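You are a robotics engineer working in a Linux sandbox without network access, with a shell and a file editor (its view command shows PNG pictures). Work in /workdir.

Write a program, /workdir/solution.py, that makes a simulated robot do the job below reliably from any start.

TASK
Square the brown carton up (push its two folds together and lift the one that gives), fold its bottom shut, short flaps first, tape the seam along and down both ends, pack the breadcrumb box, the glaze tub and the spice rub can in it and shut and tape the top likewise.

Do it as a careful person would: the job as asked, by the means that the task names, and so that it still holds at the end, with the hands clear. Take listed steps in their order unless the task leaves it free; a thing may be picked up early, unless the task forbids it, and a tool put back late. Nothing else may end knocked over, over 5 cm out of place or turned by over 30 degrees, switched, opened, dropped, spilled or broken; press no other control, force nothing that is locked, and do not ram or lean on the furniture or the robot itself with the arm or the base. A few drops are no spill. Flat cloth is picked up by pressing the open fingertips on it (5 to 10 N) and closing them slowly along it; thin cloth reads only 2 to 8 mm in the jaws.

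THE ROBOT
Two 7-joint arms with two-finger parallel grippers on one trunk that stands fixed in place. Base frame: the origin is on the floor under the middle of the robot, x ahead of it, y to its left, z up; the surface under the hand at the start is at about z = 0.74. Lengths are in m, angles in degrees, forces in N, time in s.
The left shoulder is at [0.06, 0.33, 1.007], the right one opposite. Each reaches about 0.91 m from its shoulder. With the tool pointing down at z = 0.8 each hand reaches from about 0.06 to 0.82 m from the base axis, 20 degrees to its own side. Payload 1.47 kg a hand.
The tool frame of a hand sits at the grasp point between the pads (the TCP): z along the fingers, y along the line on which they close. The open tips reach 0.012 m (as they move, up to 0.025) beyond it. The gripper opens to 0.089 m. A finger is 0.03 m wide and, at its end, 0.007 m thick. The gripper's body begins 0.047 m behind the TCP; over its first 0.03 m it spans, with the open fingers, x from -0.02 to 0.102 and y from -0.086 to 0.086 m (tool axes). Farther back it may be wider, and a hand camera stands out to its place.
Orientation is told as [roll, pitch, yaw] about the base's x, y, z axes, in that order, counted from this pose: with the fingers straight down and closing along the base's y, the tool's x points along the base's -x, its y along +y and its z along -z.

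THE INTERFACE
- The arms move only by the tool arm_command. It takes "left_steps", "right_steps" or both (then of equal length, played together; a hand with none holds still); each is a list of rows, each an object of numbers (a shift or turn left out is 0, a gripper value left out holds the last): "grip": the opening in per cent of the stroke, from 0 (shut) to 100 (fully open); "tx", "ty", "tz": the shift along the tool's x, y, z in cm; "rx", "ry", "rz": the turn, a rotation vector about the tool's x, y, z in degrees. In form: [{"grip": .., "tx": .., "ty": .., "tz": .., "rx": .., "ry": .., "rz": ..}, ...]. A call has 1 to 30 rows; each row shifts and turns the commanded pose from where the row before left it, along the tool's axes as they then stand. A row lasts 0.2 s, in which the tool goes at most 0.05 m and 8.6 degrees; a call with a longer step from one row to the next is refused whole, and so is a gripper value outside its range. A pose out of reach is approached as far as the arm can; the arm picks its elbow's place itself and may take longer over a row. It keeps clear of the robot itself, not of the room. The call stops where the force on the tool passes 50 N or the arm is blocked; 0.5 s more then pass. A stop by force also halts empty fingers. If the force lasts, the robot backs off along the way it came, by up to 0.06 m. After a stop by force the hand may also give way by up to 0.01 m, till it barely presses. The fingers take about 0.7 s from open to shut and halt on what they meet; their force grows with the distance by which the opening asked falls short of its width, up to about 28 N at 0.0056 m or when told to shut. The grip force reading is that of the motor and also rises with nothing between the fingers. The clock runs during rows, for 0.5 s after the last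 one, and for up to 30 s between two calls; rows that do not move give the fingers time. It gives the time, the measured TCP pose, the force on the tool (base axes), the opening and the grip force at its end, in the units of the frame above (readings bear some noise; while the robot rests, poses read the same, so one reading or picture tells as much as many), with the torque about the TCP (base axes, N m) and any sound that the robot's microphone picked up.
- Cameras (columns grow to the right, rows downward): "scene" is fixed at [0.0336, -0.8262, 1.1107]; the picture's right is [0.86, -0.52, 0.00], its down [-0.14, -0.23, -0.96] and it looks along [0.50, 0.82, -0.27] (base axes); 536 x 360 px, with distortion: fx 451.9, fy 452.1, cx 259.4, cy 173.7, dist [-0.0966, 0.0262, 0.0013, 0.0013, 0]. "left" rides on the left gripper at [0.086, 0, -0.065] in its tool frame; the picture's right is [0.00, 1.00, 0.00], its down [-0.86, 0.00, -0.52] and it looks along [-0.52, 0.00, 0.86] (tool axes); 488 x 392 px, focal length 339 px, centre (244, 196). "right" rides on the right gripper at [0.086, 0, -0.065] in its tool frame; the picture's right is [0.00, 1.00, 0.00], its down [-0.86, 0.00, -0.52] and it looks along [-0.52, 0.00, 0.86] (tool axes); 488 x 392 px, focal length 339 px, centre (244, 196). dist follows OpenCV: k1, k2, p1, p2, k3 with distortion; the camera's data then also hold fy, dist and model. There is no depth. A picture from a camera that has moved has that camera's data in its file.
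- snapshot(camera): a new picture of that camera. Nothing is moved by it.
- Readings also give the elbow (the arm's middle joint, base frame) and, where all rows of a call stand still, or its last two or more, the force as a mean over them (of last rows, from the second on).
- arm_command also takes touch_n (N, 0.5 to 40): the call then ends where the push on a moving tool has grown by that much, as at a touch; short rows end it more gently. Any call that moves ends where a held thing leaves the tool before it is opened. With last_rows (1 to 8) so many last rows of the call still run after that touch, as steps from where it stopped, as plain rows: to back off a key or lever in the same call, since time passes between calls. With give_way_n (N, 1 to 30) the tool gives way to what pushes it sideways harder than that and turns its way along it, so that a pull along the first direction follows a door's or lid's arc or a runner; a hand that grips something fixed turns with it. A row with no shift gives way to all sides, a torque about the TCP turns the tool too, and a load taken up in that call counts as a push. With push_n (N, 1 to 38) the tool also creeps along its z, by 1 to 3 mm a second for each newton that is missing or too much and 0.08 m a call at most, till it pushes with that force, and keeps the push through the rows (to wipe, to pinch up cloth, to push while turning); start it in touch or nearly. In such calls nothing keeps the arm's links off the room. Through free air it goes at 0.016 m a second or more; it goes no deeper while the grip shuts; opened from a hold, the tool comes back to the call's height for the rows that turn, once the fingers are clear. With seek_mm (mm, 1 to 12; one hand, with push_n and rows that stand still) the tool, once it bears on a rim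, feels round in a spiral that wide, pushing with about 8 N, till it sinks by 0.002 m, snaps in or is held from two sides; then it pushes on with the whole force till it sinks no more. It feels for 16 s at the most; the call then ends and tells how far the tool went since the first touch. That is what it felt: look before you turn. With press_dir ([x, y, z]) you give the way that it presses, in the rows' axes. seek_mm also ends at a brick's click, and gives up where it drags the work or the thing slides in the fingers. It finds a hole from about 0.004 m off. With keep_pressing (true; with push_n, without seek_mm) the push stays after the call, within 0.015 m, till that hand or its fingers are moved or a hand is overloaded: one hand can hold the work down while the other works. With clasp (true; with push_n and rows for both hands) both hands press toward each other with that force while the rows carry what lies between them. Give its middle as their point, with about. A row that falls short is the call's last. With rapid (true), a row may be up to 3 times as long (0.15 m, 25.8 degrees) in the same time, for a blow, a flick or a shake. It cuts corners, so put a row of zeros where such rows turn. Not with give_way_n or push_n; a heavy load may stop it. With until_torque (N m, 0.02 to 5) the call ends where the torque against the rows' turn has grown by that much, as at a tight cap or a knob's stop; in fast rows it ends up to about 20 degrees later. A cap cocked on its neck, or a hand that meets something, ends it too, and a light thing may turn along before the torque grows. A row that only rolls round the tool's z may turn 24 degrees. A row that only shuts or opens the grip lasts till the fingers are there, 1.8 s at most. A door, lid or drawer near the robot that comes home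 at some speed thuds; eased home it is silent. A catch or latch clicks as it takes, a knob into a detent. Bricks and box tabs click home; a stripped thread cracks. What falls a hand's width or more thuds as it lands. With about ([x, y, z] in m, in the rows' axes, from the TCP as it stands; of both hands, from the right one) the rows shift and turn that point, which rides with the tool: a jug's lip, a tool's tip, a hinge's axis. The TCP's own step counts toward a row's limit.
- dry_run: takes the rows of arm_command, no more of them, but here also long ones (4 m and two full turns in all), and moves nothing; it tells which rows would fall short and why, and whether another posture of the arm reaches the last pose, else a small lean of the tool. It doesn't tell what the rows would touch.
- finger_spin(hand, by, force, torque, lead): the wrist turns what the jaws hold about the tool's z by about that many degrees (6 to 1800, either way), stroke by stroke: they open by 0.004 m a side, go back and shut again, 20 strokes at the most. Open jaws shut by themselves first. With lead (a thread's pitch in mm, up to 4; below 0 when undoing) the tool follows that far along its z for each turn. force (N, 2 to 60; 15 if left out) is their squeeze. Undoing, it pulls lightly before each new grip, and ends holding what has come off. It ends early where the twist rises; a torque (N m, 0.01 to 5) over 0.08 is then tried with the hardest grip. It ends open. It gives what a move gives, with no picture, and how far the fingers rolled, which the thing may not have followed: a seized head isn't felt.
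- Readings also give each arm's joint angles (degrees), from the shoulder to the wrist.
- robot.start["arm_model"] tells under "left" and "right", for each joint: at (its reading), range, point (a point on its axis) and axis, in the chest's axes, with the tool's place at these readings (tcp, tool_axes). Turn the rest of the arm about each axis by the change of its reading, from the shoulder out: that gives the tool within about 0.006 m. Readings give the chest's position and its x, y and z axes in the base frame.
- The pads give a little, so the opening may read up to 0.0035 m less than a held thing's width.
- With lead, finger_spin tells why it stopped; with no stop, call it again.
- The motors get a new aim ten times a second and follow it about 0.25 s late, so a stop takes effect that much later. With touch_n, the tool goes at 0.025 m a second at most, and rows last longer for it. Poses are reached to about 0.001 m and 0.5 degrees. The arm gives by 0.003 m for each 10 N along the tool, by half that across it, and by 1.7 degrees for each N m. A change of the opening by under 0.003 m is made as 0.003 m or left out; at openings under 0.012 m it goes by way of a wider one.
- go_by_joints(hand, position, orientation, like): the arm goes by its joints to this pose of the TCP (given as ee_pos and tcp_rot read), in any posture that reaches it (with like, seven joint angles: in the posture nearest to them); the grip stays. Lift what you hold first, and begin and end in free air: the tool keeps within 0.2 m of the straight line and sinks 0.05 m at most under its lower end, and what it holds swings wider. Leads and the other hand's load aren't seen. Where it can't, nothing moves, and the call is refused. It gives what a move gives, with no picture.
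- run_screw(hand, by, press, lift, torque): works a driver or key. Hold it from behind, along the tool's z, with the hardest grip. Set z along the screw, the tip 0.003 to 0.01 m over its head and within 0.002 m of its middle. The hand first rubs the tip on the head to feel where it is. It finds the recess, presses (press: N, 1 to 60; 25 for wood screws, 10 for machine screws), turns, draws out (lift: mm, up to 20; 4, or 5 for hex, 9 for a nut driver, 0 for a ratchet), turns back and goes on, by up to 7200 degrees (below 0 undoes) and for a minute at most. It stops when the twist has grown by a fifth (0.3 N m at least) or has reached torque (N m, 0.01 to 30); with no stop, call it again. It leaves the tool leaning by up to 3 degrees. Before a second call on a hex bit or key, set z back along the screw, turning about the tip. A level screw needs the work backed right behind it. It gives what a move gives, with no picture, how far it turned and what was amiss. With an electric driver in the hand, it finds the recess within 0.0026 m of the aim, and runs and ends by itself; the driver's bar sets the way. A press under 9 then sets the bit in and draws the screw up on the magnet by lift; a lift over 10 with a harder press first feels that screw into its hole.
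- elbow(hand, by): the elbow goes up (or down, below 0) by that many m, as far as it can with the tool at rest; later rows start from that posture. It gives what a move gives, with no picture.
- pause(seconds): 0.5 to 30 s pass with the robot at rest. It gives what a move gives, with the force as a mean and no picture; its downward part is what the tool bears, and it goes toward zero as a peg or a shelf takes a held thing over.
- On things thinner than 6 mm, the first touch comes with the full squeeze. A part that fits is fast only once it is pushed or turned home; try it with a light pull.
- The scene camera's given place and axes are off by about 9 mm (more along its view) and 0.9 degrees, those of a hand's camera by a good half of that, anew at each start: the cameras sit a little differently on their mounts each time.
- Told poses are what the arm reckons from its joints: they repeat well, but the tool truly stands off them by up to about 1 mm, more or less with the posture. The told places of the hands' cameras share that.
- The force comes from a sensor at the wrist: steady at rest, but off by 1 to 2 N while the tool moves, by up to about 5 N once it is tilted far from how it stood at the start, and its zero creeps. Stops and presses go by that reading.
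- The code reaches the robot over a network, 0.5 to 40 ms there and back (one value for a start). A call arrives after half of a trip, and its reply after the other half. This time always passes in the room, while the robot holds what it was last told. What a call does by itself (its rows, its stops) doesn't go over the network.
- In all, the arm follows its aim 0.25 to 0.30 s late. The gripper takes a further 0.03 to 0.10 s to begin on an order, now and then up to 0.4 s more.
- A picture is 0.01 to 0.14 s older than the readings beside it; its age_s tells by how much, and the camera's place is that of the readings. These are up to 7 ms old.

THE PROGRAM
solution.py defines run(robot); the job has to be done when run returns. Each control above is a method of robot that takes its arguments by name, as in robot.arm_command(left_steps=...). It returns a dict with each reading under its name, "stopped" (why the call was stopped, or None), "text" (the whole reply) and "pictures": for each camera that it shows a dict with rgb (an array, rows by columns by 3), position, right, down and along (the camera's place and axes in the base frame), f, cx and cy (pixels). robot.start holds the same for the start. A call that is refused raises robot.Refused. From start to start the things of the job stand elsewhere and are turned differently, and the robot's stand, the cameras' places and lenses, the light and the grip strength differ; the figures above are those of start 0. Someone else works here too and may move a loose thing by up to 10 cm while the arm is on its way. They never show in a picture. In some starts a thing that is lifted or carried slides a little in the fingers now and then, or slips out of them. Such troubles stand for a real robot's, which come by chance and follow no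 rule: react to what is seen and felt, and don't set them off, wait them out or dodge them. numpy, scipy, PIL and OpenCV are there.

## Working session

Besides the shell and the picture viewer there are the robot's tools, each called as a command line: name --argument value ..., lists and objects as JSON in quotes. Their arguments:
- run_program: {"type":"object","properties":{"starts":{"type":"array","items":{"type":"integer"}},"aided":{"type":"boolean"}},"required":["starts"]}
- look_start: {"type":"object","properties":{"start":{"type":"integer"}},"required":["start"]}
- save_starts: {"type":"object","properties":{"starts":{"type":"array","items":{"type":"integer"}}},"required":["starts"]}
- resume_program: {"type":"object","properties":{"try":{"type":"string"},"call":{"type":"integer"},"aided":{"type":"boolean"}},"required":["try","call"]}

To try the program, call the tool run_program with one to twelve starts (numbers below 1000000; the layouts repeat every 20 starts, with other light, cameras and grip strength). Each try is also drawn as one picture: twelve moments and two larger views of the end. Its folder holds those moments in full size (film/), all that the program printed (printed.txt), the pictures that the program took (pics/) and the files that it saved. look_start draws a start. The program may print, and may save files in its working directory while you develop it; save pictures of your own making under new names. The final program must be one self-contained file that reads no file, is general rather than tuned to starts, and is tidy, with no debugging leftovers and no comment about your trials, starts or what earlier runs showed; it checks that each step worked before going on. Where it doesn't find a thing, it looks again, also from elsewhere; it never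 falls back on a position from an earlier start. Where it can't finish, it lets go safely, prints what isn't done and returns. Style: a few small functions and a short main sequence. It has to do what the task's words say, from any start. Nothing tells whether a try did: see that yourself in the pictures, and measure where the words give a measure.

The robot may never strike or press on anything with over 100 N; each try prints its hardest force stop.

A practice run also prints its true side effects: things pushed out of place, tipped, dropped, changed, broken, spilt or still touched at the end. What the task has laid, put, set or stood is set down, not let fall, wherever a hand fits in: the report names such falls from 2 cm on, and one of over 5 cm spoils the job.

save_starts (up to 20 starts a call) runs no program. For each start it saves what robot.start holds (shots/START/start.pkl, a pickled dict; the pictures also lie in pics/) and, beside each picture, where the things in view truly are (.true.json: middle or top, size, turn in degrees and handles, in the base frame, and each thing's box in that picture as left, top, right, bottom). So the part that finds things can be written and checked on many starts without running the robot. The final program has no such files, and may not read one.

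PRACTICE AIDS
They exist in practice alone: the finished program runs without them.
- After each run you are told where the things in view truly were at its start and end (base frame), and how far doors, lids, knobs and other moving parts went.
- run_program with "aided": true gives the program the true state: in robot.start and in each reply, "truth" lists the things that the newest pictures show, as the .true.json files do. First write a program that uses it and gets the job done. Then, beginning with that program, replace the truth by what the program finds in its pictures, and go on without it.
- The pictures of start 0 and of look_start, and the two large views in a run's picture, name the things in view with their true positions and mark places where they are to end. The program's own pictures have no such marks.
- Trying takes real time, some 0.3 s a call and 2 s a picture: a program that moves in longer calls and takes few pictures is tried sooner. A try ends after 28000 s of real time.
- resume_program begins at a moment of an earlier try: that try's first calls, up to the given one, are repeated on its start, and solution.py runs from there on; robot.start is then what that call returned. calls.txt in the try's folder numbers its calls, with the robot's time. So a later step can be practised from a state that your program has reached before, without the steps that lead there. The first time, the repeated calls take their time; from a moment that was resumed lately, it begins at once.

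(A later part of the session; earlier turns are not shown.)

```bash
cd /workdir; cat src/1_base.py src/2_arms.py
```

```text
"""Squares a flat carton, tapes its bottom, packs three goods in it and tapes its top."""
import itertools
from typing import NamedTuple

import cv2
import numpy as np
from scipy.optimize import least_squares, minimize
from scipy.spatial.transform import Rotation

X, Y, Z = np.eye(3)
HANDS = ("left", "right")
SIDE = {"left": 1, "right": -1}
TOOL_DOWN = np.diag([-1.0, 1.0, -1.0])
TABLE = 0.74
CRUISE = 1.08           # height at which the hands pass over everything
TIP = 0.0244            # reach of the shut fingertips beyond the TCP
FINGER = 0.015          # half the width of a finger


class Trouble(Exception):
    """A step did not work out."""


class Missed(Trouble):
    """A step failed in a way that allows another attempt."""


# ---------------------------------------------------------------- geometry

def vec(*values):
    return np.array(values, float)


def unit(v):
    return v / np.linalg.norm(v)


def turn(axis, degrees):
    return Rotation.from_rotvec(unit(axis) * degrees, degrees=True).as_matrix()


def toward(a, b, degrees):
    """The direction a, swung by an angle toward the direction b across it."""
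    return a * np.cos(np.radians(degrees)) + b * np.sin(np.radians(degrees))


def frame(z, x):
    """Tool axes with the fingers along z and the camera on the side of x."""
    z = unit(z)
    x = unit(x - z * (x @ z))
    return np.column_stack([x, np.cross(z, x), z])


def ramp(value, start, end):
    return float(np.clip((value - start) / (end - start), 0, 1))


class Pose(NamedTuple):
    p: np.ndarray
    R: np.ndarray

    def moved(self, shift):
        return Pose(self.p + shift, self.R)

    def at_height(self, z):
        return Pose(vec(*self.p[:2], z), self.R)

    def turn_to(self, other):
        return Rotation.from_matrix(self.R.T @ other.R).as_rotvec(degrees=True)

    def blend(self, other, k):
        part = Rotation.from_rotvec(self.turn_to(other) * k, degrees=True).as_matrix()
        return Pose(self.p + (other.p - self.p) * k, self.R @ part)

    def steps_to(self, other, step, degrees=8):
        return max(1, int(np.ceil(max(np.linalg.norm(other.p - self.p) / step,
                                      np.linalg.norm(self.turn_to(other)) / degrees))))

    def line_to(self, other, count):
        return [self.blend(other, (i + 1) / count) for i in range(count)]


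def backed(pose, distance):
    return pose.moved(-distance * pose.R[:, 2])


def tool_at(point, R, offset):
    """The pose that puts a point given in the tool frame at a place."""
    return Pose(point - R @ offset, R)


# ---------------------------------------------------------------- arms

MOST_STRAIN = 15


class Arm:
    """Kinematics of one arm, used to pick a posture that suits a whole path."""

    def __init__(self, start, hand):
        model, chest = start["arm_model"][hand], np.array(start["chest position"])
        self.side = SIDE[hand]
        self.zero = np.array(model["at"])
        self.low, self.high = np.array(model["range"]).T
        self.points = np.array(model["point"]) + chest
        self.axes = [unit(np.array(axis)) for axis in model["axis"]]
        self.skews = [np.cross(np.eye(3), axis) for axis in self.axes]
        self.tool = Pose(np.array(model["tcp"]) + chest,
                         Rotation.from_matrix(np.array(model["tool_axes"]).T).as_matrix())

    def forward(self, joints):
        """The tool's pose, and a point on each joint's axis with its direction."""
        R, shift, points, axes = np.eye(3), np.zeros(3), [], []
        for axis, point, skew, angle in zip(self.axes, self.points, self.skews, np.radians(joints - self.zero)):
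            points.append(R @ point + shift)
            axes.append(R @ axis)
            part = np.eye(3) + np.sin(angle) * skew + (1 - np.cos(angle)) * skew @ skew
            shift, R = shift + R @ (point - part @ point), R @ part
        return Pose(R @ self.tool.p + shift, R @ self.tool.R), np.array(points), np.array(axes)

    def solve(self, goal, joints, rounds):
        """The joints that the arm would settle in at a pose, or None."""
        for _ in range(rounds):
            pose, points, axes = self.forward(joints)
            error = np.r_[goal.p - pose.p, 0.3 * pose.R @ np.radians(pose.turn_to(goal))]
            if np.linalg.norm(error) < 3e-4:
                return joints
            J = np.vstack([np.cross(axes, pose.p - points).T, 0.3 * axes.T])
            change = J.T @ np.linalg.solve(J @ J.T + 1e-5 * np.eye(6), error)
            joints = np.clip(joints + np.degrees(change) * min(1, 0.4 / np.abs(change).max()), self.low, self.high)
        return None

    def strain(self, joints):
        """Grows near joint limits and a straight wrist, and with an elbow that is low, in or out."""
        _, points, axes = self.forward(joints)
        margin = np.minimum(joints - self.low, self.high - joints)
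        excess = [*(22 - margin) / 7, (35 - joints[3]) / 10, (28 - joints[5]) / 8, (abs(joints[2]) - 70) / 45,
                  (1.2 - points[3][2]) / 0.1, (0.2 - self.side * points[3][1]) / 0.06,
                  ((points[3] + 0.1 * axes[3])[1] - 0.39) / 0.015]
        return float(np.sum(np.maximum(excess, 0) ** 2))

    def path_strain(self, joints, poses, enough):
        worst = 0
        for pose in poses:
            joints = self.solve(pose, joints, 10)
            worst = np.inf if joints is None else max(worst, self.strain(joints))
            if worst > enough:
                return np.inf
        return worst

    def legs(self, start, end):
        """Postures that lead from one to another while the tool stays near the straight line."""
        a, b, middle = (self.forward(joints)[0].p for joints in (start, end, (start + end) / 2))
        count = int(np.sqrt(np.linalg.norm(middle - (a + b) / 2) / 0.05)) + 1
        legs = []
        for k in np.arange(1, count) / count:
            joints = start + (end - start) * k
            for _ in range(6):
                pose, points, axes = self.forward(joints)
                J = np.cross(axes, pose.p - points).T
                joints = joints + 0.7 * np.degrees(np.linalg.pinv(J) @ (a + (b - a) * k - pose.p))
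            legs.append(joints)
        return legs + [end]

    def swing_strain(self, start, end):
        stops = [start] + self.legs(start, end)
        on_way = stops[1:-1] + [(a + b) / 2 for a, b in zip(stops, stops[1:])]
        return max(0, max(map(self.strain, on_way)) - self.strain(start)) / 2 + np.abs(end - start).max() / 400

    def postures(self, path, now):
        """Postures at a path's first pose as (strain, joints), the easiest first."""
        dx, dy, _ = path[0].p - self.points[0]
        heading = -self.side * np.degrees(np.arctan2(dy, dx))
        seeds = [now] + [vec(heading - swivel, 15, swivel, 120, 0, 60, roll)
                         for swivel in (0, 15, 30, -15, 45, -30, 60, -45, 80, -65, 100) for roll in (0, -110, 110)]
        poses = path[:1]
        for pose in path[1:]:
            if poses[-1].steps_to(pose, 0.02, 6) > 1 or pose is path[-1]:
                poses += poses[-1].line_to(pose, poses[-1].steps_to(pose, 0.05, 12))
        found, least = [], MOST_STRAIN
        for joints in (self.solve(path[0], seed, 30) for seed in seeds):
            if joints is not None and all(np.abs(joints - other).max() > 5 for _, other in found):
                strain = self.path_strain(joints, poses, least + 2)
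                found.append((strain + self.swing_strain(now, joints) if strain < np.inf else strain, joints))
                least = min(least, found[-1][0])
        return sorted((item for item in found if item[0] < MOST_STRAIN), key=lambda item: item[0])


class Hands:
    """Both hands: keeps the last readings and turns paths of poses into rows."""

    def __init__(self, robot):
        self.robot = robot
        self.arms = {hand: Arm(robot.start, hand) for hand in HANDS}
        self.reading = robot.start
        self.aim = {hand: self.pose(hand) for hand in HANDS}
        self.clear = CRUISE         # the height from which the hands are free to leave
        self.carrying = set()
        self.sounds = ""

    def pose(self, hand):
        R = Rotation.from_euler("xyz", self.reading[hand + "_tcp_rot"], degrees=True).as_matrix()
        return Pose(np.array(self.reading[hand + "_ee_pos"]), R @ TOOL_DOWN)

    def force(self, hand):
        return np.array(self.reading[hand + "_wrist_force"])

    def width(self, hand):
        return self.reading[hand + "_grip_width"]

    def joints(self, hand):
        return np.array(self.reading[hand + "_joint angles"])

    def note(self, reply):
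        self.reading = reply
        self.sounds += " ".join(line for line in reply["text"].splitlines() if line.startswith("heard"))
        if reply["stopped"]:
            self.aim = {hand: self.pose(hand) for hand in HANDS}
        return reply["stopped"] or ""

    def rows(self, hand, poses, grip):
        rows = []
        for a, b in zip([self.aim[hand]] + poses, poses):
            values = np.r_[100 * a.R.T @ (b.p - a.p), a.turn_to(b)]
            rows.append(dict(zip(("tx", "ty", "tz", "rx", "ry", "rz"), map(float, values))))
            if grip is not None:
                rows[-1]["grip"] = float(grip)
        return rows

    def sample(self, paths, step):
        """Cuts paths into rows, so that the hands reach their waypoints together."""
        poses = {hand: [self.aim[hand]] for hand in paths}
        for i in range(max(map(len, paths.values()))):
            goals = {hand: path[min(i, len(path) - 1)] for hand, path in paths.items()}
            count = max(poses[hand][-1].steps_to(goal, step) for hand, goal in goals.items())
            for hand, goal in goals.items():
                poses[hand] += poses[hand][-1].line_to(goal, count)
        return {hand: path[1:] for hand, path in poses.items()}

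    def move(self, paths, step=0.045, grip=None, **options):
        """Follows {hand: waypoints}; tells whether an asked-for touch ended the move."""
        todo = self.sample(paths, step)
        while any(todo.values()):
            steps = {hand + "_steps": self.rows(hand, poses[:30], grip[hand] if isinstance(grip, dict) else grip)
                     for hand, poses in todo.items()}
            stop = self.note(self.robot.arm_command(**steps, **options))
            if not stop:
                self.aim.update({hand: poses[:30][-1] for hand, poses in todo.items()})
                todo = {hand: poses[30:] for hand, poses in todo.items()}
                self.check_arrival(paths)
            elif "as much as was asked" in stop:
                return True
            elif "held thing left" not in stop:
                raise Trouble(f"the arm was stopped: {stop}")
            elif self.carrying & set(paths):
                self.carrying -= set(paths)
                raise Missed("a thing slipped out of the fingers")
            else:
                gaps = [[self.aim[hand].steps_to(pose, 0.001, 0.5) for pose in poses[:30]] for hand, poses in todo.items()]
                done = int(np.argmin(np.sum(gaps, axis=0)))
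                todo = self.sample({hand: poses[done:] for hand, poses in todo.items()}, step * 1.05)
        return False

    def check_arrival(self, hands):
        for hand in hands:
            if self.pose(hand).steps_to(self.aim[hand], 0.02, 8) > 1:
                self.aim[hand] = self.pose(hand)
                raise Trouble(f"the {hand} hand fell short of its aim")

    def shift(self, hand, by, **options):
        return self.move({hand: [self.aim[hand].moved(by)]}, **options)

    def grip(self, hand, opening):
        self.move({hand: [self.aim[hand]]}, grip=opening)

    def take(self, hand, least, most):
        """Shuts the fingers and checks that they hold something of the right width."""
        self.grip(hand, 0)
        if not least <= self.width(hand) <= most:
            self.grip(hand, 100 * min(1, (most + 0.025) / 0.089))
            raise Missed(f"the {hand} hand did not get hold")
        self.carrying.add(hand)

    def release(self, hand, opening):
        self.carrying.discard(hand)
        self.grip(hand, opening)

    def press(self, hand, direction, newtons, reach, free=None):
        """Creeps along a direction until the hand pushes that much harder than when it was free."""
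        start, free = self.aim[hand].p, self.force(hand) if free is None else free
        while (missing := newtons - (free - self.force(hand)) @ direction) > 0.5:
            if (self.aim[hand].p - start) @ direction > reach:
                raise Missed(f"the {hand} hand felt nothing to press on")
            self.shift(hand, direction * np.clip(missing * 0.0004, 0.001, 0.003))

    def withdraw(self, hands=HANDS, grip=None):
        """Takes hands straight up and over to their own sides."""
        paths = {hand: [self.aim[hand].at_height(max(self.clear, self.aim[hand].p[2])), aside(hand, self.aim[hand])]
                 for hand in hands}
        paths = {hand: path for hand, path in paths.items()
                 if grip is not None or np.linalg.norm(path[-1].p - self.aim[hand].p) > 0.01}
        if paths:
            self.move(paths, grip=grip)

    def swing(self, hand, path):
        """Goes by the joints to a path's first pose, in the posture that suits the whole path."""
        arm = self.arms[hand]
        for _, joints in arm.postures(path, self.joints(hand))[:4]:
            try:
                for leg in arm.legs(self.joints(hand), joints):
                    self.go_by_joints(hand, arm.forward(leg)[0], leg)
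                return
            except self.robot.Refused:
                continue
        raise Trouble(f"the {hand} arm has no posture for its next path")

    def go_by_joints(self, hand, pose, joints):
        angles = Rotation.from_matrix(pose.R @ TOOL_DOWN).as_euler("xyz", degrees=True)
        stop = self.note(self.robot.go_by_joints(hand=hand, position=pose.p.tolist(),
                                                 orientation=angles.tolist(), like=joints.tolist()))
        self.aim[hand] = self.pose(hand)
        if stop:
            raise Trouble(f"the arm was stopped: {stop}")

    def ready(self, paths, grip=None):
        """Brings hands from above to the first poses of their paths."""
        self.withdraw(paths)
        for hand, path in paths.items():
            leaving = path[-1].at_height(max(path[0].p[2], path[-1].p[2]))
            self.swing(hand, [aside(hand, path[0]), *path, leaving, aside(hand, leaving)])
        self.move({hand: path[:1] for hand, path in paths.items()}, grip=grip)


def aside(hand, pose):
    """A pose at cruising height, with the fingers turned down, that leaves the middle to the other hand."""
    y = max(pose.p[1], 0.03) if hand == "left" else min(pose.p[1], -0.28)
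    upright = Rotation.align_vectors([-Z], [pose.R[:, 2]])[0].as_matrix()
    return Pose(vec(np.clip(pose.p[0], 0.42, 0.5), y, max(CRUISE, pose.p[2])), upright @ pose.R)
```

```bash
cd /workdir; cat src/3_camera.py src/4_vision.py src/5_scene.py
```

```text
# ---------------------------------------------------------------- cameras

CAMERA_PLACE = vec(0.086, 0, -0.065)
CAMERA_AXES = np.column_stack([Y, unit(vec(-0.8566, 0, -0.516)), unit(vec(-0.516, 0, 0.8566))])


def eye_pose(eye, target, heading):
    """The tool pose whose camera looks from eye at target, the picture's top toward a heading."""
    along, up = unit(target - eye), toward(X, Y, heading)
    down = -unit(up - along * (up @ along))
    return tool_at(eye, np.column_stack([np.cross(down, along), down, along]) @ CAMERA_AXES.T, CAMERA_PLACE)


class View:
    """A hand camera's picture, with the camera's place corrected for its mount."""

    def __init__(self, hand, picture, mount):
        self.hand, self.picture = hand, picture
        self.rgb = np.asarray(picture["rgb"])
        self.f, self.centre = picture["f"], vec(picture["cx"], picture["cy"])
        self.masks = {}
        self.remount(mount)

    def remount(self, mount):
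        told = np.array([self.picture[key] for key in ("right", "down", "along")])
        self.position = self.picture["position"] + mount[:3] @ told
        self.axes = Rotation.from_rotvec(mount[3:]).as_matrix().T @ told

    def project(self, points):
        local = (points - self.position) @ self.axes.T
        return self.f * local[..., :2] / np.maximum(local[..., 2:], 0.02) + self.centre - 0.5

    def rays(self, pixels):
        flat = (np.asarray(pixels) + 0.5 - self.centre) / self.f
        return np.column_stack([flat, np.ones(len(flat))]) @ self.axes

    def on_level(self, pixels, z):
        rays = self.rays(pixels)
        return self.position + rays * ((z - self.position[2]) / np.minimum(rays[:, 2], -0.05))[:, None]


def match_features(views):
    """Pixels that show the same spot, for every pair of views."""
    sift, matcher = cv2.SIFT_create(contrastThreshold=0.02), cv2.BFMatcher()
    found = []
    for view in views:
        grey = cv2.cvtColor(view.rgb, cv2.COLOR_RGB2GRAY)
        points, marks = sift.detectAndCompute(cv2.normalize(grey, None, 0, 255, cv2.NORM_MINMAX), None)
        if len(points) > 10:
            found.append((view, np.array([point.pt for point in points]) - 0.25, marks))
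    pairs = []
    for (a, spots_a, marks_a), (b, spots_b, marks_b) in itertools.combinations(found, 2):
        good = [m for m, n in matcher.knnMatch(marks_a, marks_b, k=2) if m.distance < 0.75 * n.distance]
        if len(good) > 8 and np.linalg.norm(a.position - b.position) > 0.04:
            pairs.append((a, b, spots_a[[m.queryIdx for m in good]], spots_b[[m.trainIdx for m in good]]))
    return pairs


def triangulate(a, b, pixels_a, pixels_b):
    """Where the rays of two views meet, and by how many pixels they miss each other."""
    u, v, base = a.rays(pixels_a), b.rays(pixels_b), b.position - a.position
    normal = np.cross(u, v)
    size = np.maximum(np.linalg.norm(normal, axis=1), 1e-6)
    s = np.sum(np.cross(base, v) * normal, axis=1) / size ** 2
    t = np.sum(np.cross(base, u) * normal, axis=1) / size ** 2
    miss = a.f * (normal @ base) / size / np.hypot(s, t)
    return (a.position + u * s[:, None] + b.position + v * t[:, None]) / 2, miss


def calibrate(views):
    """Finds how each camera sits on its mount; also gives the spots that the views agree on."""
    spread = np.tile([0.005, 0.005, 0.012, 0.01, 0.01, 0.01], 2)

    def misses(values, pairs):
        for view in views:
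            view.remount((values * spread).reshape(2, 6)[HANDS.index(view.hand)])
        return np.concatenate([triangulate(*pair)[1] / 0.3 for pair in pairs] + [values])

    def sound(pair, limit):
        points, miss = triangulate(*pair)
        keep = (np.abs(miss) < limit) & (points[:, 2] > TABLE - 0.06) & (points[:, 2] < TABLE + 0.3)
        return (*pair[:2], pair[2][keep], pair[3][keep])

    values, pairs = np.zeros(12), match_features(views)
    for limit in (25, 4, 1.2):
        kept = [sound(pair, limit) for pair in pairs]
        values = least_squares(misses, values, args=(kept,), loss="soft_l1").x
        misses(values, kept)
    for hand in HANDS:
        if sum(len(pair[2]) for pair in kept if hand in (pair[0].hand, pair[1].hand)) < 40:
            raise Trouble(f"the {hand} camera saw too little to be calibrated")
    return dict(zip(HANDS, (values * spread).reshape(2, 6))), np.vstack([triangulate(*pair)[0] for pair in kept])


# ---------------------------------------------------------------- shapes and finding them

HALF_LONG, HALF_WIDE = 0.109, 0.0788        # outer faces of the squared carton
LONG_HINGE, SHORT_HINGE = 0.051, 0.047      # the flaps' creases, from the middle of the walls
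FLAP, CARD = 0.076, 0.0035
OPEN, SHUT = (0, 0), (90, 90)               # angles of the short and the long flaps of one end


class Shape(NamedTuple):
    """How a thing looks."""
    name: str
    colour: str
    period: int         # the turn after which it looks the same
    solids: list        # convex parts that show the colour
    foot: object = None  # of a body under them that may show it or bear a label


class Place(NamedTuple):
    x: float
    y: float
    heading: float

    @property
    def along(self):
        return toward(X, Y, self.heading)

    @property
    def across(self):
        return toward(X, Y, self.heading + 90)

    def point(self, along=0.0, across=0.0, z=0.0):
        return vec(self.x, self.y, z) + along * self.along + across * self.across

    def facing(self, heading):
        """The same place, told from the end that points nearer to a heading."""
        return self._replace(heading=heading + (self.heading - heading + 90) % 180 - 90)

    def distance(self, other):
        """How far a point 0.1 m from the middle moves between two places, at most."""
        return np.hypot(self.x - other.x, self.y - other.y) + 0.1 * np.radians(abs(self.heading - other.heading))


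def block(xs, ys, zs):
    return np.array(list(itertools.product(xs, ys, zs)), float)


def disc(x, y, z, radius):
    return np.array([vec(x, y, z) + radius * toward(X, Y, angle) for angle in range(0, 360, 15)])


def carton_shape(upper, lower, height, stance=np.eye(3), shear=0):
    """The squared carton: its flaps' angles at both ends, the height of its middle and how it is tipped."""
    solids = []
    walls = ((X, HALF_LONG, 0.075, SHORT_HINGE), (Y, HALF_WIDE, 0.107, LONG_HINGE))
    for (kind, (axis, half, width, hinge)), side in itertools.product(enumerate(walls), (1, -1)):
        out = side * axis
        along, middle = np.cross(Z, out), out * (half - CARD / 2)
        card = (-CARD / 2, CARD / 2)
        solids.append(middle + block((-width, width), card, (-hinge, hinge)) @ [along, out, Z])
        for end, angles in ((Z, upper[kind]), (-Z, lower[kind])):
            angle = np.broadcast_to(angles, 2)[int(side < 0)]
            axes = [along, toward(out, end, angle), toward(end, -out, angle)]
            solids.append(middle + end * hinge + block((0.003 - width, width - 0.003), card, (0, FLAP)) @ axes)
    skew = np.eye(3) + np.tan(np.radians(shear)) * np.outer(X, Y)
    period = 180 if upper == lower or stance[2, 2] > 0.5 and np.ptp(upper[1]) == 0 else 360
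    return Shape("carton", "brown", period, [solid @ (stance @ skew).T + Z * height for solid in solids])


FLAT = Shape("carton", "brown", 180, [block((-0.181, 0.181), (-0.05, 0.05), (TABLE, TABLE + 0.008)),
                                      block((-0.178, 0.178), (-0.126, 0.126), (TABLE, TABLE + 0.009))])
GUN = Shape("tape gun", "red", 360, [disc(0.037, 0.0105, TABLE + 0.054, 0.034),
                                     block((-0.154, -0.024), (-0.028, -0.006), (TABLE + 0.015, TABLE + 0.043))])
BOX = Shape("breadcrumb box", "yellow", 180, [block((-0.0475, 0.0475), (-0.026, 0.026), (TABLE, TABLE + 0.04))])
TUB = Shape("glaze tub", "red", 15, [disc(0, 0, TABLE + 0.043, 0.027)], disc(0, 0, TABLE, 0.021))
CAN = Shape("spice rub can", "green", 15, [disc(0, 0, TABLE + 0.036, 0.026)], disc(0, 0, TABLE, 0.026))
GOODS = (BOX, TUB, CAN)


def tints(view):
    """Red over green and green over blue as logarithms, zero for grey, and the brightness."""
    picture = cv2.GaussianBlur(view.rgb.astype(np.float32), (0, 0), 0.8) + 4
    red, green, blue = np.log(picture).transpose(2, 0, 1)
    a, b, light = red - green, green - blue, picture.mean(axis=2)
    grey = (light > 70) & (light < 245) & (np.abs(a - 0.02) < 0.12) & (np.abs(b - 0.06) < 0.14)
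    if grey.mean() < 0.02:
        return a, b, light
    return a - np.median(a[grey]), b - np.median(b[grey]), light


def blobs(mask, least):
    outlines = cv2.findContours(mask.astype(np.uint8), cv2.RETR_EXTERNAL, cv2.CHAIN_APPROX_SIMPLE)[0]
    return [outline for outline in outlines if cv2.contourArea(outline) > least]


def colour_map(view, colour):
    """1 where a view shows the colour, -1 where it does not and 0 where the fingers or a glare hide it."""
    if colour not in view.masks:
        a, b, light = tints(view)
        if colour == "brown":
            mask = (a + b > 0.22) & (a > 0.04) & (a - b < 0.25) & (b - a < 0.33) & (light > 22)
        else:
            tinted = {"red": (a > 0.3) & (a - b > 0.28), "green": (a < -0.11) & (b > -0.03),
                      "yellow": b - np.maximum(a, 0) > np.interp(light, (150, 220), (0.2, 0.07))}[colour] & (light > 35)
            mask = np.zeros(light.shape, np.uint8)
            for outline in blobs(cv2.morphologyEx(tinted.astype(np.uint8), cv2.MORPH_CLOSE, np.ones((5, 5))), 40):
                solid = cv2.contourArea(outline) > 0.5 * cv2.contourArea(cv2.convexHull(outline))
                cv2.fillPoly(mask, [cv2.convexHull(outline) if solid or colour != "red" else outline], 1)
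        _, parts = cv2.connectedComponents(((light < 80) & (mask == 0)).astype(np.uint8))
        fingers = np.isin(parts, parts[-1][parts[-1] > 0])
        fingers[:len(parts) // 2] = False
        hidden = cv2.dilate(fingers.astype(np.uint8), np.ones((5, 5))) | (light > 225) & (mask == 0)
        view.masks[colour] = cv2.GaussianBlur(np.float32(np.where(hidden, 0, 2.0 * mask - 1)), (0, 0), 1.5)
    return view.masks[colour]


def silhouette(view, shape, place):
    """2 where the shape's colour must show in a view and 1 where it may."""
    canvas = np.zeros(view.rgb.shape[:2], np.uint8)
    axes = np.array([place.along, place.across, Z])
    body = [] if shape.foot is None else [(np.vstack([shape.foot, *shape.solids]), 1)]
    for solid, value in body + [(solid, 2) for solid in shape.solids]:
        corners = view.project(solid @ axes + place.point())
        cv2.fillConvexPoly(canvas, cv2.convexHull(np.int32(corners * 16)), value, shift=4)
    return canvas


def overlap(views, shape, place):
    """Pixels of the right colour less those of a wrong one; a view that misses the thing counts little."""
    total = 0
    for view in views:
        colours, mask = colour_map(view, shape.colour), silhouette(view, shape, place)
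        score = float(colours[mask == 2].sum() + np.maximum(colours[mask == 1], 0).sum() / 2)
        total += max(score, score / 8)
    return total


def likeness(views, shape, place):
    """Near 1 where the shape's silhouette is filled with its colour and the rim round it is not."""
    inside, rim = [], []
    for view in views:
        colours, mask = colour_map(view, shape.colour), silhouette(view, shape, place)
        near, far = (cv2.dilate(mask, np.ones((size, size))) > 0 for size in (5, 15))
        inside.append(colours[mask == 2])
        rim.append(-colours[far > near])
    means = [part.sum() / (np.abs(part).sum() + 100) for part in map(np.concatenate, (inside, rim))]
    return sum(means) / 2


def refine(views, shape, guess):
    scale = vec(0.01, 0.01, 4 * (shape.period > 15))
    result = minimize(lambda d: 3 * d @ d - overlap(views, shape, Place(*(guess + d * scale))), np.zeros(3),
                      method="Nelder-Mead",
                      options=dict(initial_simplex=np.vstack([np.zeros(3), np.eye(3)]), xatol=0.03, fatol=np.inf))
    return Place(*(guess + result.x * scale))


def guesses(views, shape, heading):
    """Places that put the shape on a blob of its colour, turned the way that covers most."""
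    anchors = [np.mean(solid, axis=0) for solid in (shape.solids if shape is GUN else [np.vstack(shape.solids)])]
    size = np.prod(np.sort(np.ptp(np.vstack(shape.solids), axis=0))[1:])
    level, spots = anchors[0][2], []
    for view in views:
        least = 0.08 * size * (view.f / (view.position[2] - level + 0.1)) ** 2
        for outline in blobs(colour_map(view, shape.colour) > 0.5, least):
            moments = cv2.moments(outline)
            spot = view.on_level([vec(moments["m10"], moments["m01"]) / moments["m00"]], level)[0]
            if 0.15 < spot[0] < 0.85 and abs(spot[1]) < 0.65 and all(np.linalg.norm(spot - s) > 0.025 for s in spots):
                spots.append(spot)
    headings = heading + np.arange(-shape.period / 2, shape.period / 2, 15)
    return [max((Place(*(spot - turn(Z, h) @ anchor)[:2], h) for h in headings for anchor in anchors),
                key=lambda place: overlap(views, shape, place)) for spot in spots]


def best_fit(views, shapes, starts):
    """The shape and the place that explain the views best, as (likeness, shape, place)."""
    places = [(shape, refine(views, shape, refine(views, shape, start))) for shape in shapes for start in starts]
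    return max([(likeness(views, *fit), *fit) for fit in places], key=lambda fit: fit[0], default=(0, None, None))

# ---------------------------------------------------------------- what is on the table

OUTLOOKS = {"left": [((0.45, 0.12, 1.25), (0.62, -0.05), -80), ((0.42, 0.16, 1.25), (0.46, 0.14), 0),
                     ((0.45, 0.22, 1.2), (0.58, -0.08), 60)],
            "right": [((0.45, -0.26, 1.25), (0.62, -0.15), 80), ((0.42, -0.3, 1.25), (0.46, -0.28), 0),
                      ((0.45, -0.36, 1.2), (0.58, -0.1), -60)]}
FOOTPRINTS = {GUN.name: [(0.04, 0.01, 0.064), (-0.05, -0.017, 0.02), (-0.12, -0.017, 0.02), (0.13, -0.04, 0.03)],
              BOX.name: [(along, 0, 0.03) for along in (-0.024, 0, 0.024)],
              TUB.name: [(0, 0, 0.027)], CAN.name: [(0, 0, 0.026)]}
LEAFLET_LEAN = 0.58


def leaflet_foot(spots):
    """The line x = a * y + b where the leaning leaflet stands, from the spots seen above the things."""
    x, y, z = spots[spots[:, 2] > TABLE + 0.07].T
    if len(x) < 20:
        return vec(0, 1)
    foot = x - LEAFLET_LEAN * (z - TABLE)
    line = vec(0, np.median(foot))
    for scale in (0.03, 0.005):
        line = least_squares(lambda line: np.polyval(line, y) - foot, line, loss="cauchy", f_scale=scale).x
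    return line


class Scene:
    """Where the things were last seen, and the room that they leave."""

    def __init__(self, hands):
        self.hands = hands
        self.mounts = dict.fromkeys(HANDS, np.zeros(6))
        self.places = {FLAT.name: Place(0.45, -0.1, -90), GUN.name: Place(0.5, -0.4, 0)}
        self.places.update({good.name: Place(0.45, 0.2, 0) for good in GOODS})
        self.leaflet = None

    def view(self, hand):
        return View(hand, self.hands.robot.snapshot(camera=hand)["pictures"][hand], self.mounts[hand])

    def views_from(self, outlooks):
        views = []
        for hand, spots in outlooks.items():
            self.hands.withdraw(outlooks)
            for eye, target, heading in spots:
                self.hands.swing(hand, [eye_pose(vec(*eye), vec(*target, TABLE), heading)])
                views.append(self.view(hand))
        return views

    def survey(self):
        pictures = self.hands.robot.start["pictures"]
        views = [View(hand, pictures[hand], self.mounts[hand]) for hand in HANDS] + self.views_from(OUTLOOKS)
        self.mounts, spots = calibrate(views)
        self.leaflet = leaflet_foot(spots)
        for shape in (FLAT, GUN, *GOODS):
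            if not self.identify(views, [shape]):
                self.find(shape)

    def identify(self, views, shapes):
        """Notes where the views show a thing, and gives the one of its shapes that it has."""
        known = self.places[shapes[0].name]
        fit, shape, place = best_fit(views, shapes, [known])
        if fit < 0.9:
            gun_hub = self.places[GUN.name].point(0.04)
            for candidate in shapes:
                starts = [start for start in guesses(views, candidate, known.heading)
                          if candidate is not TUB or np.linalg.norm(start.point() - gun_hub) > 0.06]
                fit, shape, place = max((fit, shape, place), best_fit(views, [candidate], starts), key=lambda f: f[0])
        if fit > 0.75:
            self.places[shape.name] = place
            return shape

    def find(self, *shapes, hands=HANDS):
        """Looks at where a thing was, then round it, then all over the table."""
        x, y, _ = self.places[shapes[0].name]
        near = {hand: [((x - 0.04, np.clip(y + SIDE[hand] * 0.2, -0.4, 0.2), 1.26), (x + 0.02, y), 60 * SIDE[hand])]
                for hand in hands}
        for outlooks in (near, {hand: OUTLOOKS[hand] for hand in hands}):
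            shape = self.identify(self.views_from(outlooks), shapes)
            if shape:
                return shape
        raise Trouble(f"the {shapes[0].name} was not found")

    def approach(self, shape, plan, height, grip):
        """Brings hands over the start of the paths planned for a thing's place, and looks if it is still there."""
        for _ in range(4):
            known = self.places[shape.name]
            paths = {hand: [path[0].at_height(height)] + path for hand, path in plan(known).items()}
            self.hands.ready(paths, grip)
            self.hands.clear = height
            fit, _, place = best_fit([self.view(hand) for hand in paths], [shape], [known])
            if fit > 0.6 and place.distance(known) < 0.02:
                self.places[shape.name] = place
                self.hands.move({hand: [path[0].at_height(height)] for hand, path in plan(place).items()})
                return place
            self.find(shape, hands=tuple(paths))
        raise Trouble(f"the {shape.name} does not stay where it was seen")

    def room(self, point):
        """The distance from a point on the table to the nearest thing other than the carton."""
        gaps = [np.linalg.norm(point - self.places[name].point(along, across)) - radius
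                for name, discs in FOOTPRINTS.items() if name in self.places for along, across, radius in discs]
        return min(*gaps, np.polyval(self.leaflet, point[1]) - point[0])

    def roomiest(self, places, wanted):
        """The first of some places at which points (along, across) have the room wanted, else the best."""
        return max(places, key=lambda place: min(0, *(self.room(place.point(u, v)) - room for u, v, room in wanted)))

    def spots(self, gap, farthest, heading):
        """Places at a distance before the leaflet, which keeps them off the table's edge."""
        ys = sorted(np.arange(-0.06, -0.225, -0.01), key=lambda y: abs(y + 0.112))
        spots = [(min(farthest, np.polyval(self.leaflet, y) - gap), y) for y in ys]
        return [Place(x, y, heading(x, y)) for x, y in spots]

    def squaring_spot(self):
        wanted = [(u, v, 0.01) for u in (-0.22, -0.18, -0.14, 0.11) for v in (-0.03, 0.03)]
        wanted += [(u, v, 0.02) for u in (-0.11, 0.11) for v in (-0.12, -0.06, 0.06, 0.12)]
        return self.roomiest(self.spots(0.22, 0.52, lambda x, y: -90), wanted)

    def folding_spot(self):
        """Where the carton has a short flap toward each hand and leaves room to pick up the goods."""
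        wanted = [(u, v, room) for u, room in ((-0.11, 0.085), (0.11, 0.02)) for v in (-0.08, 0, 0.08)]
        return self.roomiest(self.spots(0.24, 0.49, lambda x, y: -90), wanted)

    def taping_spot(self):
        """Where the carton's seam runs past the right shoulder and the tape gun fits behind it."""
        places = self.spots(0.21, 0.52, lambda x, y: -164 - 110 * (x - 0.44) + 120 * (y + 0.11))
        return self.roomiest(places, [(0, 0, 0.165)])
```

```bash
cd /workdir; cat src/6_paths.py src/7_steps.py src/8_main.py
```

```text
# ---------------------------------------------------------------- paths of the hands

LONG_WALL, SHORT_WALL = 0.21, 0.15                  # from crease to crease
ON_FLAPS = TABLE + LONG_HINGE + FLAP - 0.001        # height of the walls' middle, standing on open flaps
ON_BOTTOM = TABLE + LONG_HINGE + CARD / 2           # the same on the shut bottom
GUN_GRIP = vec(-0.036, -0.017, TABLE + 0.029)       # where the handle is held, in the gun's frame
ROLLER = vec(0.177, 0.034, 0)                       # the roller's axis in the frame of the holding tool
ROLLER_RADIUS = 0.012


def pinch_poses(place, angle, slope, gap):
    """Shut fingertips on the two folds, with the walls at an angle and the lower long wall sloping."""
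    u = place.along
    down = toward(u, -Z, slope)
    diagonal = LONG_WALL * down + SHORT_WALL * toward(down, toward(Z, u, slope), angle)
    left = place.point(z=TABLE + 0.005 + LONG_WALL * np.sin(np.radians(slope))) - u * (diagonal @ u) / 2
    out = unit(diagonal) * (gap + 0.001 + 0.0025 * ramp(angle, 0, 90))
    tilts = max(0, angle - slope - 48), -slope / 6
    poses = {}
    for hand, fold, tilt in zip(HANDS, (left - out, left + diagonal + out), tilts):
        touch = vec(0, 0.007 * SIDE[hand], TIP - 0.0035 - 0.004 * ramp(angle, 0, 3) * (hand == "right"))
        poses[hand] = tool_at(fold, frame(toward(-Z, u, tilt), place.across), touch)
    return poses


def squaring_paths(start, end, gap):
    """Opens the flat carton between its folds, bends it past square and lays it on a long wall."""
    def level(angle):
        opposite, beside = SHORT_WALL * toward(Y, X, angle)[:2]
        return max(0, np.degrees(np.arctan2(opposite, LONG_WALL + beside)) - 5)

    states = [(angle, level(angle)) for angle in [1, 3, 5, 7, *range(10, 134, 3)]]
    turning = np.array([states[-1], (124, 26), (114, 11), (106, 6), (95, 6), (84, 6)])
    states += [tuple(a + (b - a) * k) for a, b in zip(turning, turning[1:]) for k in np.linspace(0.2, 1, 5)]
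    poses, peak = [], 0
    for angle, slope in states:
        peak = max(peak, angle)
        share = vec(ramp(peak, 10, 70), ramp(peak, 50, 130), ramp(peak, 50, 120))
        poses.append(pinch_poses(Place(*(start + np.subtract(end, start) * share)), angle, slope, gap))
    return by_hand(poses)


def by_hand(poses):
    return {hand: [pose[hand] for pose in poses] for hand in poses[0]}


def part(paths, start, stop=None):
    return {hand: path[start:stop] for hand, path in paths.items()}


def tipping(start, end, heights, lift):
    """Poses of the carton's middle while its near end is tipped up and it goes from place to place."""
    motions = []
    for k in np.linspace(0, 1, 16):
        place = Place(*(start + np.subtract(end, start) * vec(k, k, ramp(k, 0.2, 1))))
        z = TABLE + lift + toward(X, Y, 90 * k)[:2] @ (np.array(heights) - TABLE)
        motions.append(Pose(place.point(z=z), turn(Z, place.heading) @ turn(X, -90 * k)))
    return [motions[0].at_height(heights[0])] + motions + [motions[-1].at_height(heights[1])]


def carried(motions, grasp):
    """The poses of a hand that rides with a body, grasp being its pose at the first motion."""
    first = motions[0]
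    offset, R = first.R.T @ (grasp.p - first.p), first.R.T @ grasp.R
    return [Pose(motion.p + motion.R @ offset, motion.R @ R) for motion in motions]


def clasp_grasp(place, hand, half_width, z):
    """Two fingertips against one of the carton's side walls."""
    inward = place.along * SIDE[hand]
    R = frame(toward(toward(-Z, place.across, 40), inward, 46), -inward)
    return tool_at(place.point(z=z) - inward * half_width, R, vec(-FINGER, 0, 0.019))


def fold_pose(hinge, inward, angle, radius, lean, face=1):
    """A shut fingertip on a flap's outer (face 1) or inner face (-1), the hand leaning outward."""
    R = frame(toward(-Z, inward, lean), -inward)
    normal = face * toward(-inward, Z, angle)
    tip = hinge + radius * toward(Z, inward, angle) + normal * (0.002 + FINGER * abs(R[:, 0] @ normal))
    return tool_at(tip, R, vec(0, 0, TIP))


def sweep(start, end, step=6):
    return np.linspace(start, end, int(abs(end - start) / step) + 2)


def short_flap_paths(place, height, start, stop):
    paths = {}
    for hand in HANDS:
        inward = place.along * SIDE[hand]
        hinge = place.point(z=height + SHORT_HINGE) - inward * (HALF_LONG - CARD / 2)
        paths[hand] = [fold_pose(hinge, inward, angle, 0.052, 22) for angle in sweep(start, stop)]
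    return paths


def long_flap_path(place, height, hand, angles, lean, face=1):
    inward = place.across * SIDE[hand]
    hinge = place.point(z=height + LONG_HINGE) - inward * (HALF_WIDE - CARD / 2)
    radii = np.interp(angles, [0, 45], [0.066, 0.052]) if face > 0 else np.full(len(angles), 0.052)
    return [fold_pose(hinge, inward, angle, radius, lean, face=face) for angle, radius in zip(angles, radii)]


def seam_pose(place, top):
    """Two fingertips on the shut long flaps, one on each side of the seam near its end."""
    return tool_at(place.point(0.075, z=top), frame(toward(-Z, -place.along, 26), place.along), vec(0, 0, 0.02))


def steadying_pose(place, top):
    """Two fingertips on the left long flap, out of the way of the tape gun."""
    R = frame(toward(-Z, place.across, 40), -place.across)
    return tool_at(place.point(-0.02, -0.052, top), R, vec(FINGER, 0, 0.019))


def gun_grasp(place):
    return Pose(place.point(*GUN_GRIP), frame(-Z, place.along))


def gun_pose(place, along, z, elevation):
    """Holds the gun over the seam with its roller at a spot and the handle raised from the way it goes."""
    R = frame(np.cross(place.along, Z), -toward(place.along, Z, elevation))
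    return tool_at(place.point(along, z=z), R, ROLLER)



def taping_legs(place, top):
    """The gun's way as named legs: the roller comes from the right, runs up the far wall, along and down."""
    wall = HALF_LONG + ROLLER_RADIUS
    legs = {"come": [(-wall - 0.014, 0.06, 95), (-wall - 0.014, -0.055, 95)],
            "up": [(-wall, -0.008, 95), (-wall - 0.003, 0, 95)],
            "over": [(-0.113, 0.008, 95), (-0.104, 0.011, 95)],
            "half": [(-0.03, 0.012, 90)],
            "on": [(0.03, 0.012, 75), (0.1, 0.012, 48)],
            "round": [(0.112, 0.012, 47), (0.124, 0.008, 46), (0.129, -0.002, 45), (0.129, -0.014, 45)],
            "down": [(wall, -0.06, 45), (wall, -0.06, 55)],
            "leave": [(wall + 0.03, -0.06, 58), (wall + 0.04, 0.07, 58)]}
    poses = {name: [gun_pose(place, along, top + z, elevation) for along, z, elevation in leg]
             for name, leg in legs.items()}
    beside = gun_pose(place, -0.08, max(top + 0.06, 0.93), 80).moved(place.across * 0.2)
    poses["come"].insert(0, beside)
    poses["leave"].append(beside)
    return poses


def packing_grasp(place, good, heading):
    """Fingertips by the top of a good, the camera toward a heading, tilted so that the hand fits in the carton."""
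    side = toward(X, Y, heading)
    R = frame(toward(-Z, side, 11 if good is BOX else -12), side)
    return tool_at(place.point(z=good.solids[0][:, 2].max() - 0.015), R, vec(0, 0, 0.02))

# ---------------------------------------------------------------- steps

LYING = carton_shape(OPEN, OPEN, TABLE + HALF_WIDE, turn(X, 90))
ON_END = carton_shape(OPEN, SHUT, TABLE + HALF_LONG, np.column_stack([Z, -X, -Y]))


class End(NamedTuple):
    """One end of the carton while it is uppermost."""
    name: str
    lower: tuple        # the flaps at the other end
    height: float       # of the walls' middle
    peak: float         # how far its short flaps can be bent
    long: tuple         # the angles at which its right and left long flaps stand before they are folded

    def shape(self, short=0, long=0):
        return carton_shape((short, long), self.lower, self.height)

    @property
    def top(self):
        return self.height + LONG_HINGE + CARD / 2


BOTTOM = End("bottom", OPEN, ON_FLAPS, 135, (0, 0))
TOP = End("top", SHUT, ON_BOTTOM, 122, (0, -45))
ROOF = 47               # the angle to which folded long flaps spring back


def make_room(scene):
    """Slides the flat carton on the table if something stands too near one of its folds."""
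    def plan(place):
        moves = sorted(itertools.product(np.arange(-0.08, 0.05, 0.02), (-0.02, 0, 0.02), range(-16, 17, 8)),
                       key=lambda move: np.linalg.norm(np.multiply(move, (1, 1, 0.003))))
        wanted = [(u, v, -0.005) for u in np.linspace(-0.18, 0.18, 7) for v in np.linspace(-0.126, 0.126, 7)]
        goal = scene.roomiest([Place(*np.add(place, move)) for move in moves],
                              wanted + [(u, v, 0.034) for u in (-0.181, 0.181) for v in (-0.015, 0.015)])
        return {hand: [Pose(spot.point(-0.1 * SIDE[hand], z=TABLE + TIP + 0.02), frame(-Z, spot.across))
                       for spot in (place, goal)] for hand in HANDS}

    hands, (start, goal) = scene.hands, plan(scene.places[FLAT.name])["left"]
    if np.linalg.norm(goal.p - start.p) < 0.001:
        return
    paths = plan(scene.approach(FLAT, plan, TABLE + 0.12, grip=0))
    hands.move({hand: path[:1] for hand, path in paths.items()})
    for hand in HANDS:
        hands.press(hand, -Z, 5, 0.022)
    hands.move({hand: [path[1].at_height(hands.aim[hand].p[2])] for hand, path in paths.items()}, step=0.008)
    scene.find(FLAT)


def square(scene):
    """Pinches the flat carton between its folds, opens it and bends it till it stays square."""
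    hands = scene.hands
    make_room(scene)
    end = scene.squaring_spot()
    start = scene.approach(FLAT, lambda place: squaring_paths(place, end, 0.007), TABLE + 0.12, grip=0)
    hands.move(by_hand([pinch_poses(start, 0, 0, 0.007)]), step=0.015)
    free = hands.force("right") - hands.force("left")
    for gap in np.arange(0.002, -0.0045, -0.001):
        hands.move(by_hand([pinch_poses(start, 0, 0, gap)]), step=0.004)
        pinch = (hands.force("right") - hands.force("left") - free) @ start.along / 2
        if pinch > 6:
            break
    if pinch < 2:
        raise Missed("the carton's folds were not felt")
    hands.move(squaring_paths(start, end, 0), step=0.02)
    hands.move({hand: [hands.aim[hand].moved(-end.along * SIDE[hand] * 0.02)] for hand in HANDS}, step=0.01)
    hands.clear = TABLE + 0.21
    scene.places[FLAT.name] = end
    if scene.find(LYING, FLAT) is not LYING:
        raise Missed("the carton did not open")


def tumble(scene, before, start, goal, half_width, heights):
    """Clasps the carton between both hands and tips its near end up; start tells its place as they face it."""
    hands = scene.hands

    def paths(place, gap):
        motions = tipping(start(place), goal, heights, 0.012)
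        z = max(heights[0], TABLE + 0.1)
        return {hand: carried(motions, clasp_grasp(start(place), hand, half_width + gap, z)) for hand in HANDS}

    place = scene.approach(before, lambda place: paths(place, 0.025), heights[0] + 0.13, grip=55)
    hands.move(part(paths(place, 0.025), 0, 1))
    free = hands.force("right") - hands.force("left")
    for gap in (0.006, *np.arange(0.003, -0.007, -0.0015)):
        hands.move(part(paths(place, gap), 0, 1), step=0.006)
        if (hands.force("right") - hands.force("left") - free) @ start(place).along > 4:
            break
    else:
        raise Missed("the carton's walls were not felt")
    hands.move(part(paths(place, gap), 1), step=0.03, clasp=True, push_n=5)
    hands.move(part(paths(place, 0.03), -1), step=0.008)
    hands.clear = heights[1] + 0.13
    scene.places[before.name] = goal


def stand_up(scene):
    tumble(scene, LYING, lambda place: place, scene.folding_spot(), HALF_LONG, (TABLE + HALF_WIDE, ON_FLAPS))
    if scene.find(BOTTOM.shape(), LYING) is LYING:
        raise Missed("the carton did not stand up")


def lay_over(scene):
    spot = scene.taping_spot()
    goal = Place(spot.x + 0.04, spot.y, -90)
    tumble(scene, BOTTOM.shape(*SHUT), lambda place: place._replace(heading=place.heading + 90), goal,
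           HALF_WIDE, (ON_FLAPS, TABLE + HALF_LONG))
    scene.find(ON_END)


def carry(hands, path):
    """Takes the carton by a flap at the first pose of a path and sets it down at the last."""
    hands.move({"right": [backed(path[0], 0.04)]})
    hands.move({"right": path[:1]}, step=0.015)
    hands.take("right", 0.0005, 0.008)
    hands.move({"right": path[:-1]}, step=0.025)
    hands.move({"right": path[-1:]}, step=0.006)


def let_flap_go(hands):
    hands.release("right", 40)
    hands.move({"right": [backed(hands.aim["right"], 0.05)]}, step=0.025)


def open_upward(scene):
    """Stands the carton on its bottom by one long flap, and bends the other outward to let a hand in."""
    hands, goal = scene.hands, scene.folding_spot()

    def path(place):
        motions = tipping(place, goal._replace(heading=goal.heading - 90), (TABLE + HALF_LONG, ON_BOTTOM), 0.02)
        spot = place.point(CARD / 2 - HALF_WIDE, -0.112, TABLE + HALF_LONG + 0.025)
        return carried(motions, Pose(spot, frame(toward(-Z, place.across, 43), Z)))

    def spreading(place):
        return {"left": long_flap_path(place, TOP.height, "left", [*sweep(25, -85), *sweep(-75, -35, 15)], 0, face=-1)}

    place = scene.approach(ON_END, lambda place: {"right": [backed(path(place)[0], 0.08)] + path(place)},
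                           TABLE + 0.26, grip=40)
    carry(hands, path(place))
    scene.places[ON_END.name] = goal
    hands.move(spreading(scene.approach(TOP.shape(), spreading, TOP.top + 0.125, grip=0)), step=0.02)
    let_flap_go(hands)
    wide = TOP.shape(0, TOP.long)
    if scene.find(wide, TOP.shape()) is not wide:
        raise Missed("the long flap did not stay open")


def swivel(scene, end):
    """Turns the standing carton by its far long flap so that its seam runs toward the robot."""
    goal, shape = scene.taping_spot(), end.shape(end.peak / 2, end.long)

    def path(place):
        spots = [Place(*(place + np.subtract(goal, place) * k)) for k in np.linspace(0, 1, 12)]
        poses = [Pose(spot.point(0, HALF_WIDE - CARD / 2, end.top + 0.06), frame(-Z, -spot.along)) for spot in spots]
        return poses[:1] + [pose.moved(Z * 0.008) for pose in poses] + poses[-1:]

    scene.find(shape)
    carry(scene.hands, path(scene.approach(shape, lambda place: {"right": path(place)}, end.top + 0.125, grip=40)))
    let_flap_go(scene.hands)
    scene.places[shape.name] = goal
    scene.find(shape)


def fold_short_flaps(scene, end):
    hands = scene.hands
    place = scene.approach(end.shape(0, end.long), lambda place: short_flap_paths(place, end.height, -20, end.peak),
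                           end.top + 0.125, grip=0)
    paths = short_flap_paths(place, end.height, -20, end.peak)
    hands.move({hand: path[:1] for hand, path in paths.items()})
    free = {hand: hands.force(hand) for hand in HANDS}
    hands.move(paths, step=0.02)
    felt = min(np.linalg.norm(hands.force(hand) - free[hand]) for hand in HANDS)
    hands.move(short_flap_paths(place, end.height, end.peak, 70), step=0.02)
    if felt < 1.5:
        raise Missed(f"a short flap of the {end.name} was not felt")


def fold_long_flaps(scene, end):
    """Folds the right long flap while the left hand keeps the short ones down, then the left one."""
    hands, shape = scene.hands, end.shape(end.peak / 2, end.long)

    def flap(place, hand, start, stop):
        return long_flap_path(place, end.height, hand, sweep(start, stop), 35 - 5 * SIDE[hand])

    def plan(place):
        hold = Pose(place.point(0, -0.03, end.height + SHORT_HINGE - 0.014), frame(-Z, -place.across))
        first, second = flap(place, "right", -20, 88), flap(place, "left", end.long[1] - 20, 88)
        outside = backed(second[0], 0.05)
        return {"left": [hold, hold.at_height(clear), outside.at_height(clear), outside] + second,
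                "right": [backed(first[0], 0.05)] + first}

    clear = end.top + 0.125
    place = scene.approach(shape, plan, clear, grip={"left": 100, "right": 0})
    paths = plan(place)
    hands.move({"left": [paths["left"][0].moved(Z * 0.06)], "right": paths["right"][:1]})
    hands.move({"left": paths["left"][:1], "right": paths["right"][1:2]}, step=0.012)
    hands.move({"right": flap(place, "right", -20, 70)}, step=0.015)
    hands.move({"left": paths["left"][1:2]})
    hands.move({"left": paths["left"][2:4]}, grip=0)
    hands.move({"right": flap(place, "right", 70, 88)}, step=0.015)
    hands.move({"left": paths["left"][3:]}, step=0.015)
    folded = end.shape(ROOF, ROOF)
    if scene.find(folded, shape) is not folded:
        raise Missed(f"the long flaps of the {end.name} did not fold")


def pack(scene, good, along):
    """Sets a good into the carton, the box across its middle and the round ones at the ends."""
    hands, carton = scene.hands, scene.places[FLAT.name]

    def path(place):
        heading = carton.heading + (270 if good is BOX else 540 if along > 0 else 360)
        start = place.facing(280).heading if good is BOX else 270 if place.y > 0.22 else 450
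        goal = Place(*carton.point(along, -0.012)[:2], heading)
        spots = [Place(*(place + np.subtract(goal, place) * k)) for k in np.linspace(0, 1, 8)]
        over = [packing_grasp(spot, good, start + (heading - start) * k).moved(Z * 0.195)
                for spot, k in zip(spots, np.linspace(0, 1, 8))]
        return [over[0].moved(-Z * 0.195), *over, over[-1].moved(-Z * 0.177)]

    poses = path(scene.approach(good, lambda place: {"left": path(place)}, TABLE + 0.13, grip=85))
    hands.move({"left": poses[:1]}, step=0.02)
    hands.take("left", 0.044, 0.058)
    hands.move({"left": poses[1:-1]}, step=0.035)
    hands.move({"left": poses[-1:]}, step=0.02)
    hands.shift("left", -Z * 0.016, step=0.003, touch_n=2.5)
    hands.release("left", 70)
    hands.move({"left": poses[-2:-1]}, step=0.03)
    del scene.places[good.name]


def tape(scene, end):
    """Holds the long flaps shut with the left hand and runs the tape gun up, along and down."""
    hands, roof = scene.hands, end.shape(ROOF, ROOF)
    place = scene.approach(roof, lambda place: {"left": [seam_pose(place, end.top)]}, end.top + 0.1, grip=50)
    hands.move({"left": [seam_pose(place, end.top + 0.07)]})
    free = hands.force("left")
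    hands.move({"left": [seam_pose(place, end.top + 0.008)]}, step=0.01)
    hands.press("left", -Z, 15, 0.02, free)

    legs = taping_legs(place, end.top)
    way = sum(legs.values(), [])
    grasp = gun_grasp(scene.approach(GUN, lambda gun: {"right": [gun_grasp(gun), gun_grasp(gun).at_height(1)] + way},
                                     TABLE + 0.15, grip=50))
    hands.move({"right": [grasp]}, step=0.015)
    hands.take("right", 0.017, 0.027)
    hands.move({"right": [grasp.at_height(1)] + legs["come"][:-1]}, step=0.035)
    hands.move({"right": legs["come"][-1:]}, step=0.02)
    hands.sounds = ""

    def roll(names, push, newtons, reach):
        hands.press("right", push, newtons, reach, free)
        poses = sum((legs[name] for name in names), [])
        depth = (hands.aim["right"].p - poses[0].p) @ push
        hands.move({"right": [pose.moved(push * depth) for pose in poses]}, step=0.006)

    free = hands.force("right")
    roll(["up"], place.along, 7, 0.04)
    hands.move({"right": legs["over"]}, step=0.003)
    roll(["half"], -Z, 6, 0.012)
    steady = steadying_pose(place, end.top)
    hands.clear = end.top + 0.06
    hands.ready({"left": [steady.moved(Z * 0.06 - place.across * 0.06), steady]}, grip=60)
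    hands.move({"left": [steady.moved(Z * 0.008)]}, step=0.02)
    hands.press("left", -Z, 14, 0.025)
    roll(["on"], -Z, 6, 0.012)
    hands.move({"right": legs["round"]}, step=0.003)
    roll(["down"], -place.along, 7, 0.035)
    hands.move({"right": legs["leave"][:1]}, step=0.01)
    hands.move({"right": legs["leave"][1:] + [grasp.at_height(1), grasp.moved(Z * 0.02)]}, step=0.035)
    hands.move({"right": [grasp.moved(-Z * 0.01)]}, step=0.004, touch_n=4)
    hands.release("right", 50)
    hands.shift("left", Z * 0.05 - place.across * 0.03)
    taped = end.shape(*SHUT)
    if scene.find(taped, roof) is not taped or "rip" not in hands.sounds:
        raise Missed(f"the tape does not hold the {end.name}")


# ---------------------------------------------------------------- the job

JOB = [("look over the table", Scene.survey),
       ("square the carton", square),
       ("stand it bottom up", stand_up),
       ("fold the bottom's short flaps", fold_short_flaps, BOTTOM),
       ("turn the bottom's seam to the tape gun", swivel, BOTTOM),
       ("fold the bottom's long flaps", fold_long_flaps, BOTTOM),
       ("tape the bottom", tape, BOTTOM),
       ("lay the carton over", lay_over),
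       ("stand it top up", open_upward),
       ("pack the breadcrumb box", pack, BOX, 0),
       ("pack the glaze tub", pack, TUB, 0.066),
       ("pack the spice rub can", pack, CAN, -0.066),
       ("fold the top's short flaps", fold_short_flaps, TOP),
       ("turn the top's seam to the tape gun", swivel, TOP),
       ("fold the top's long flaps", fold_long_flaps, TOP),
       ("tape the top", tape, TOP)]


def run(robot):
    scene = Scene(Hands(robot))
    for done, (name, step, *arguments) in enumerate(JOB):
        try:
            step(scene, *arguments)
        except (Trouble, robot.Refused) as trouble:
            print(f"Could not {name}: {trouble}. Not done: {', '.join(job[0] for job in JOB[done:])}.")
            break
    scene.hands.withdraw()
```

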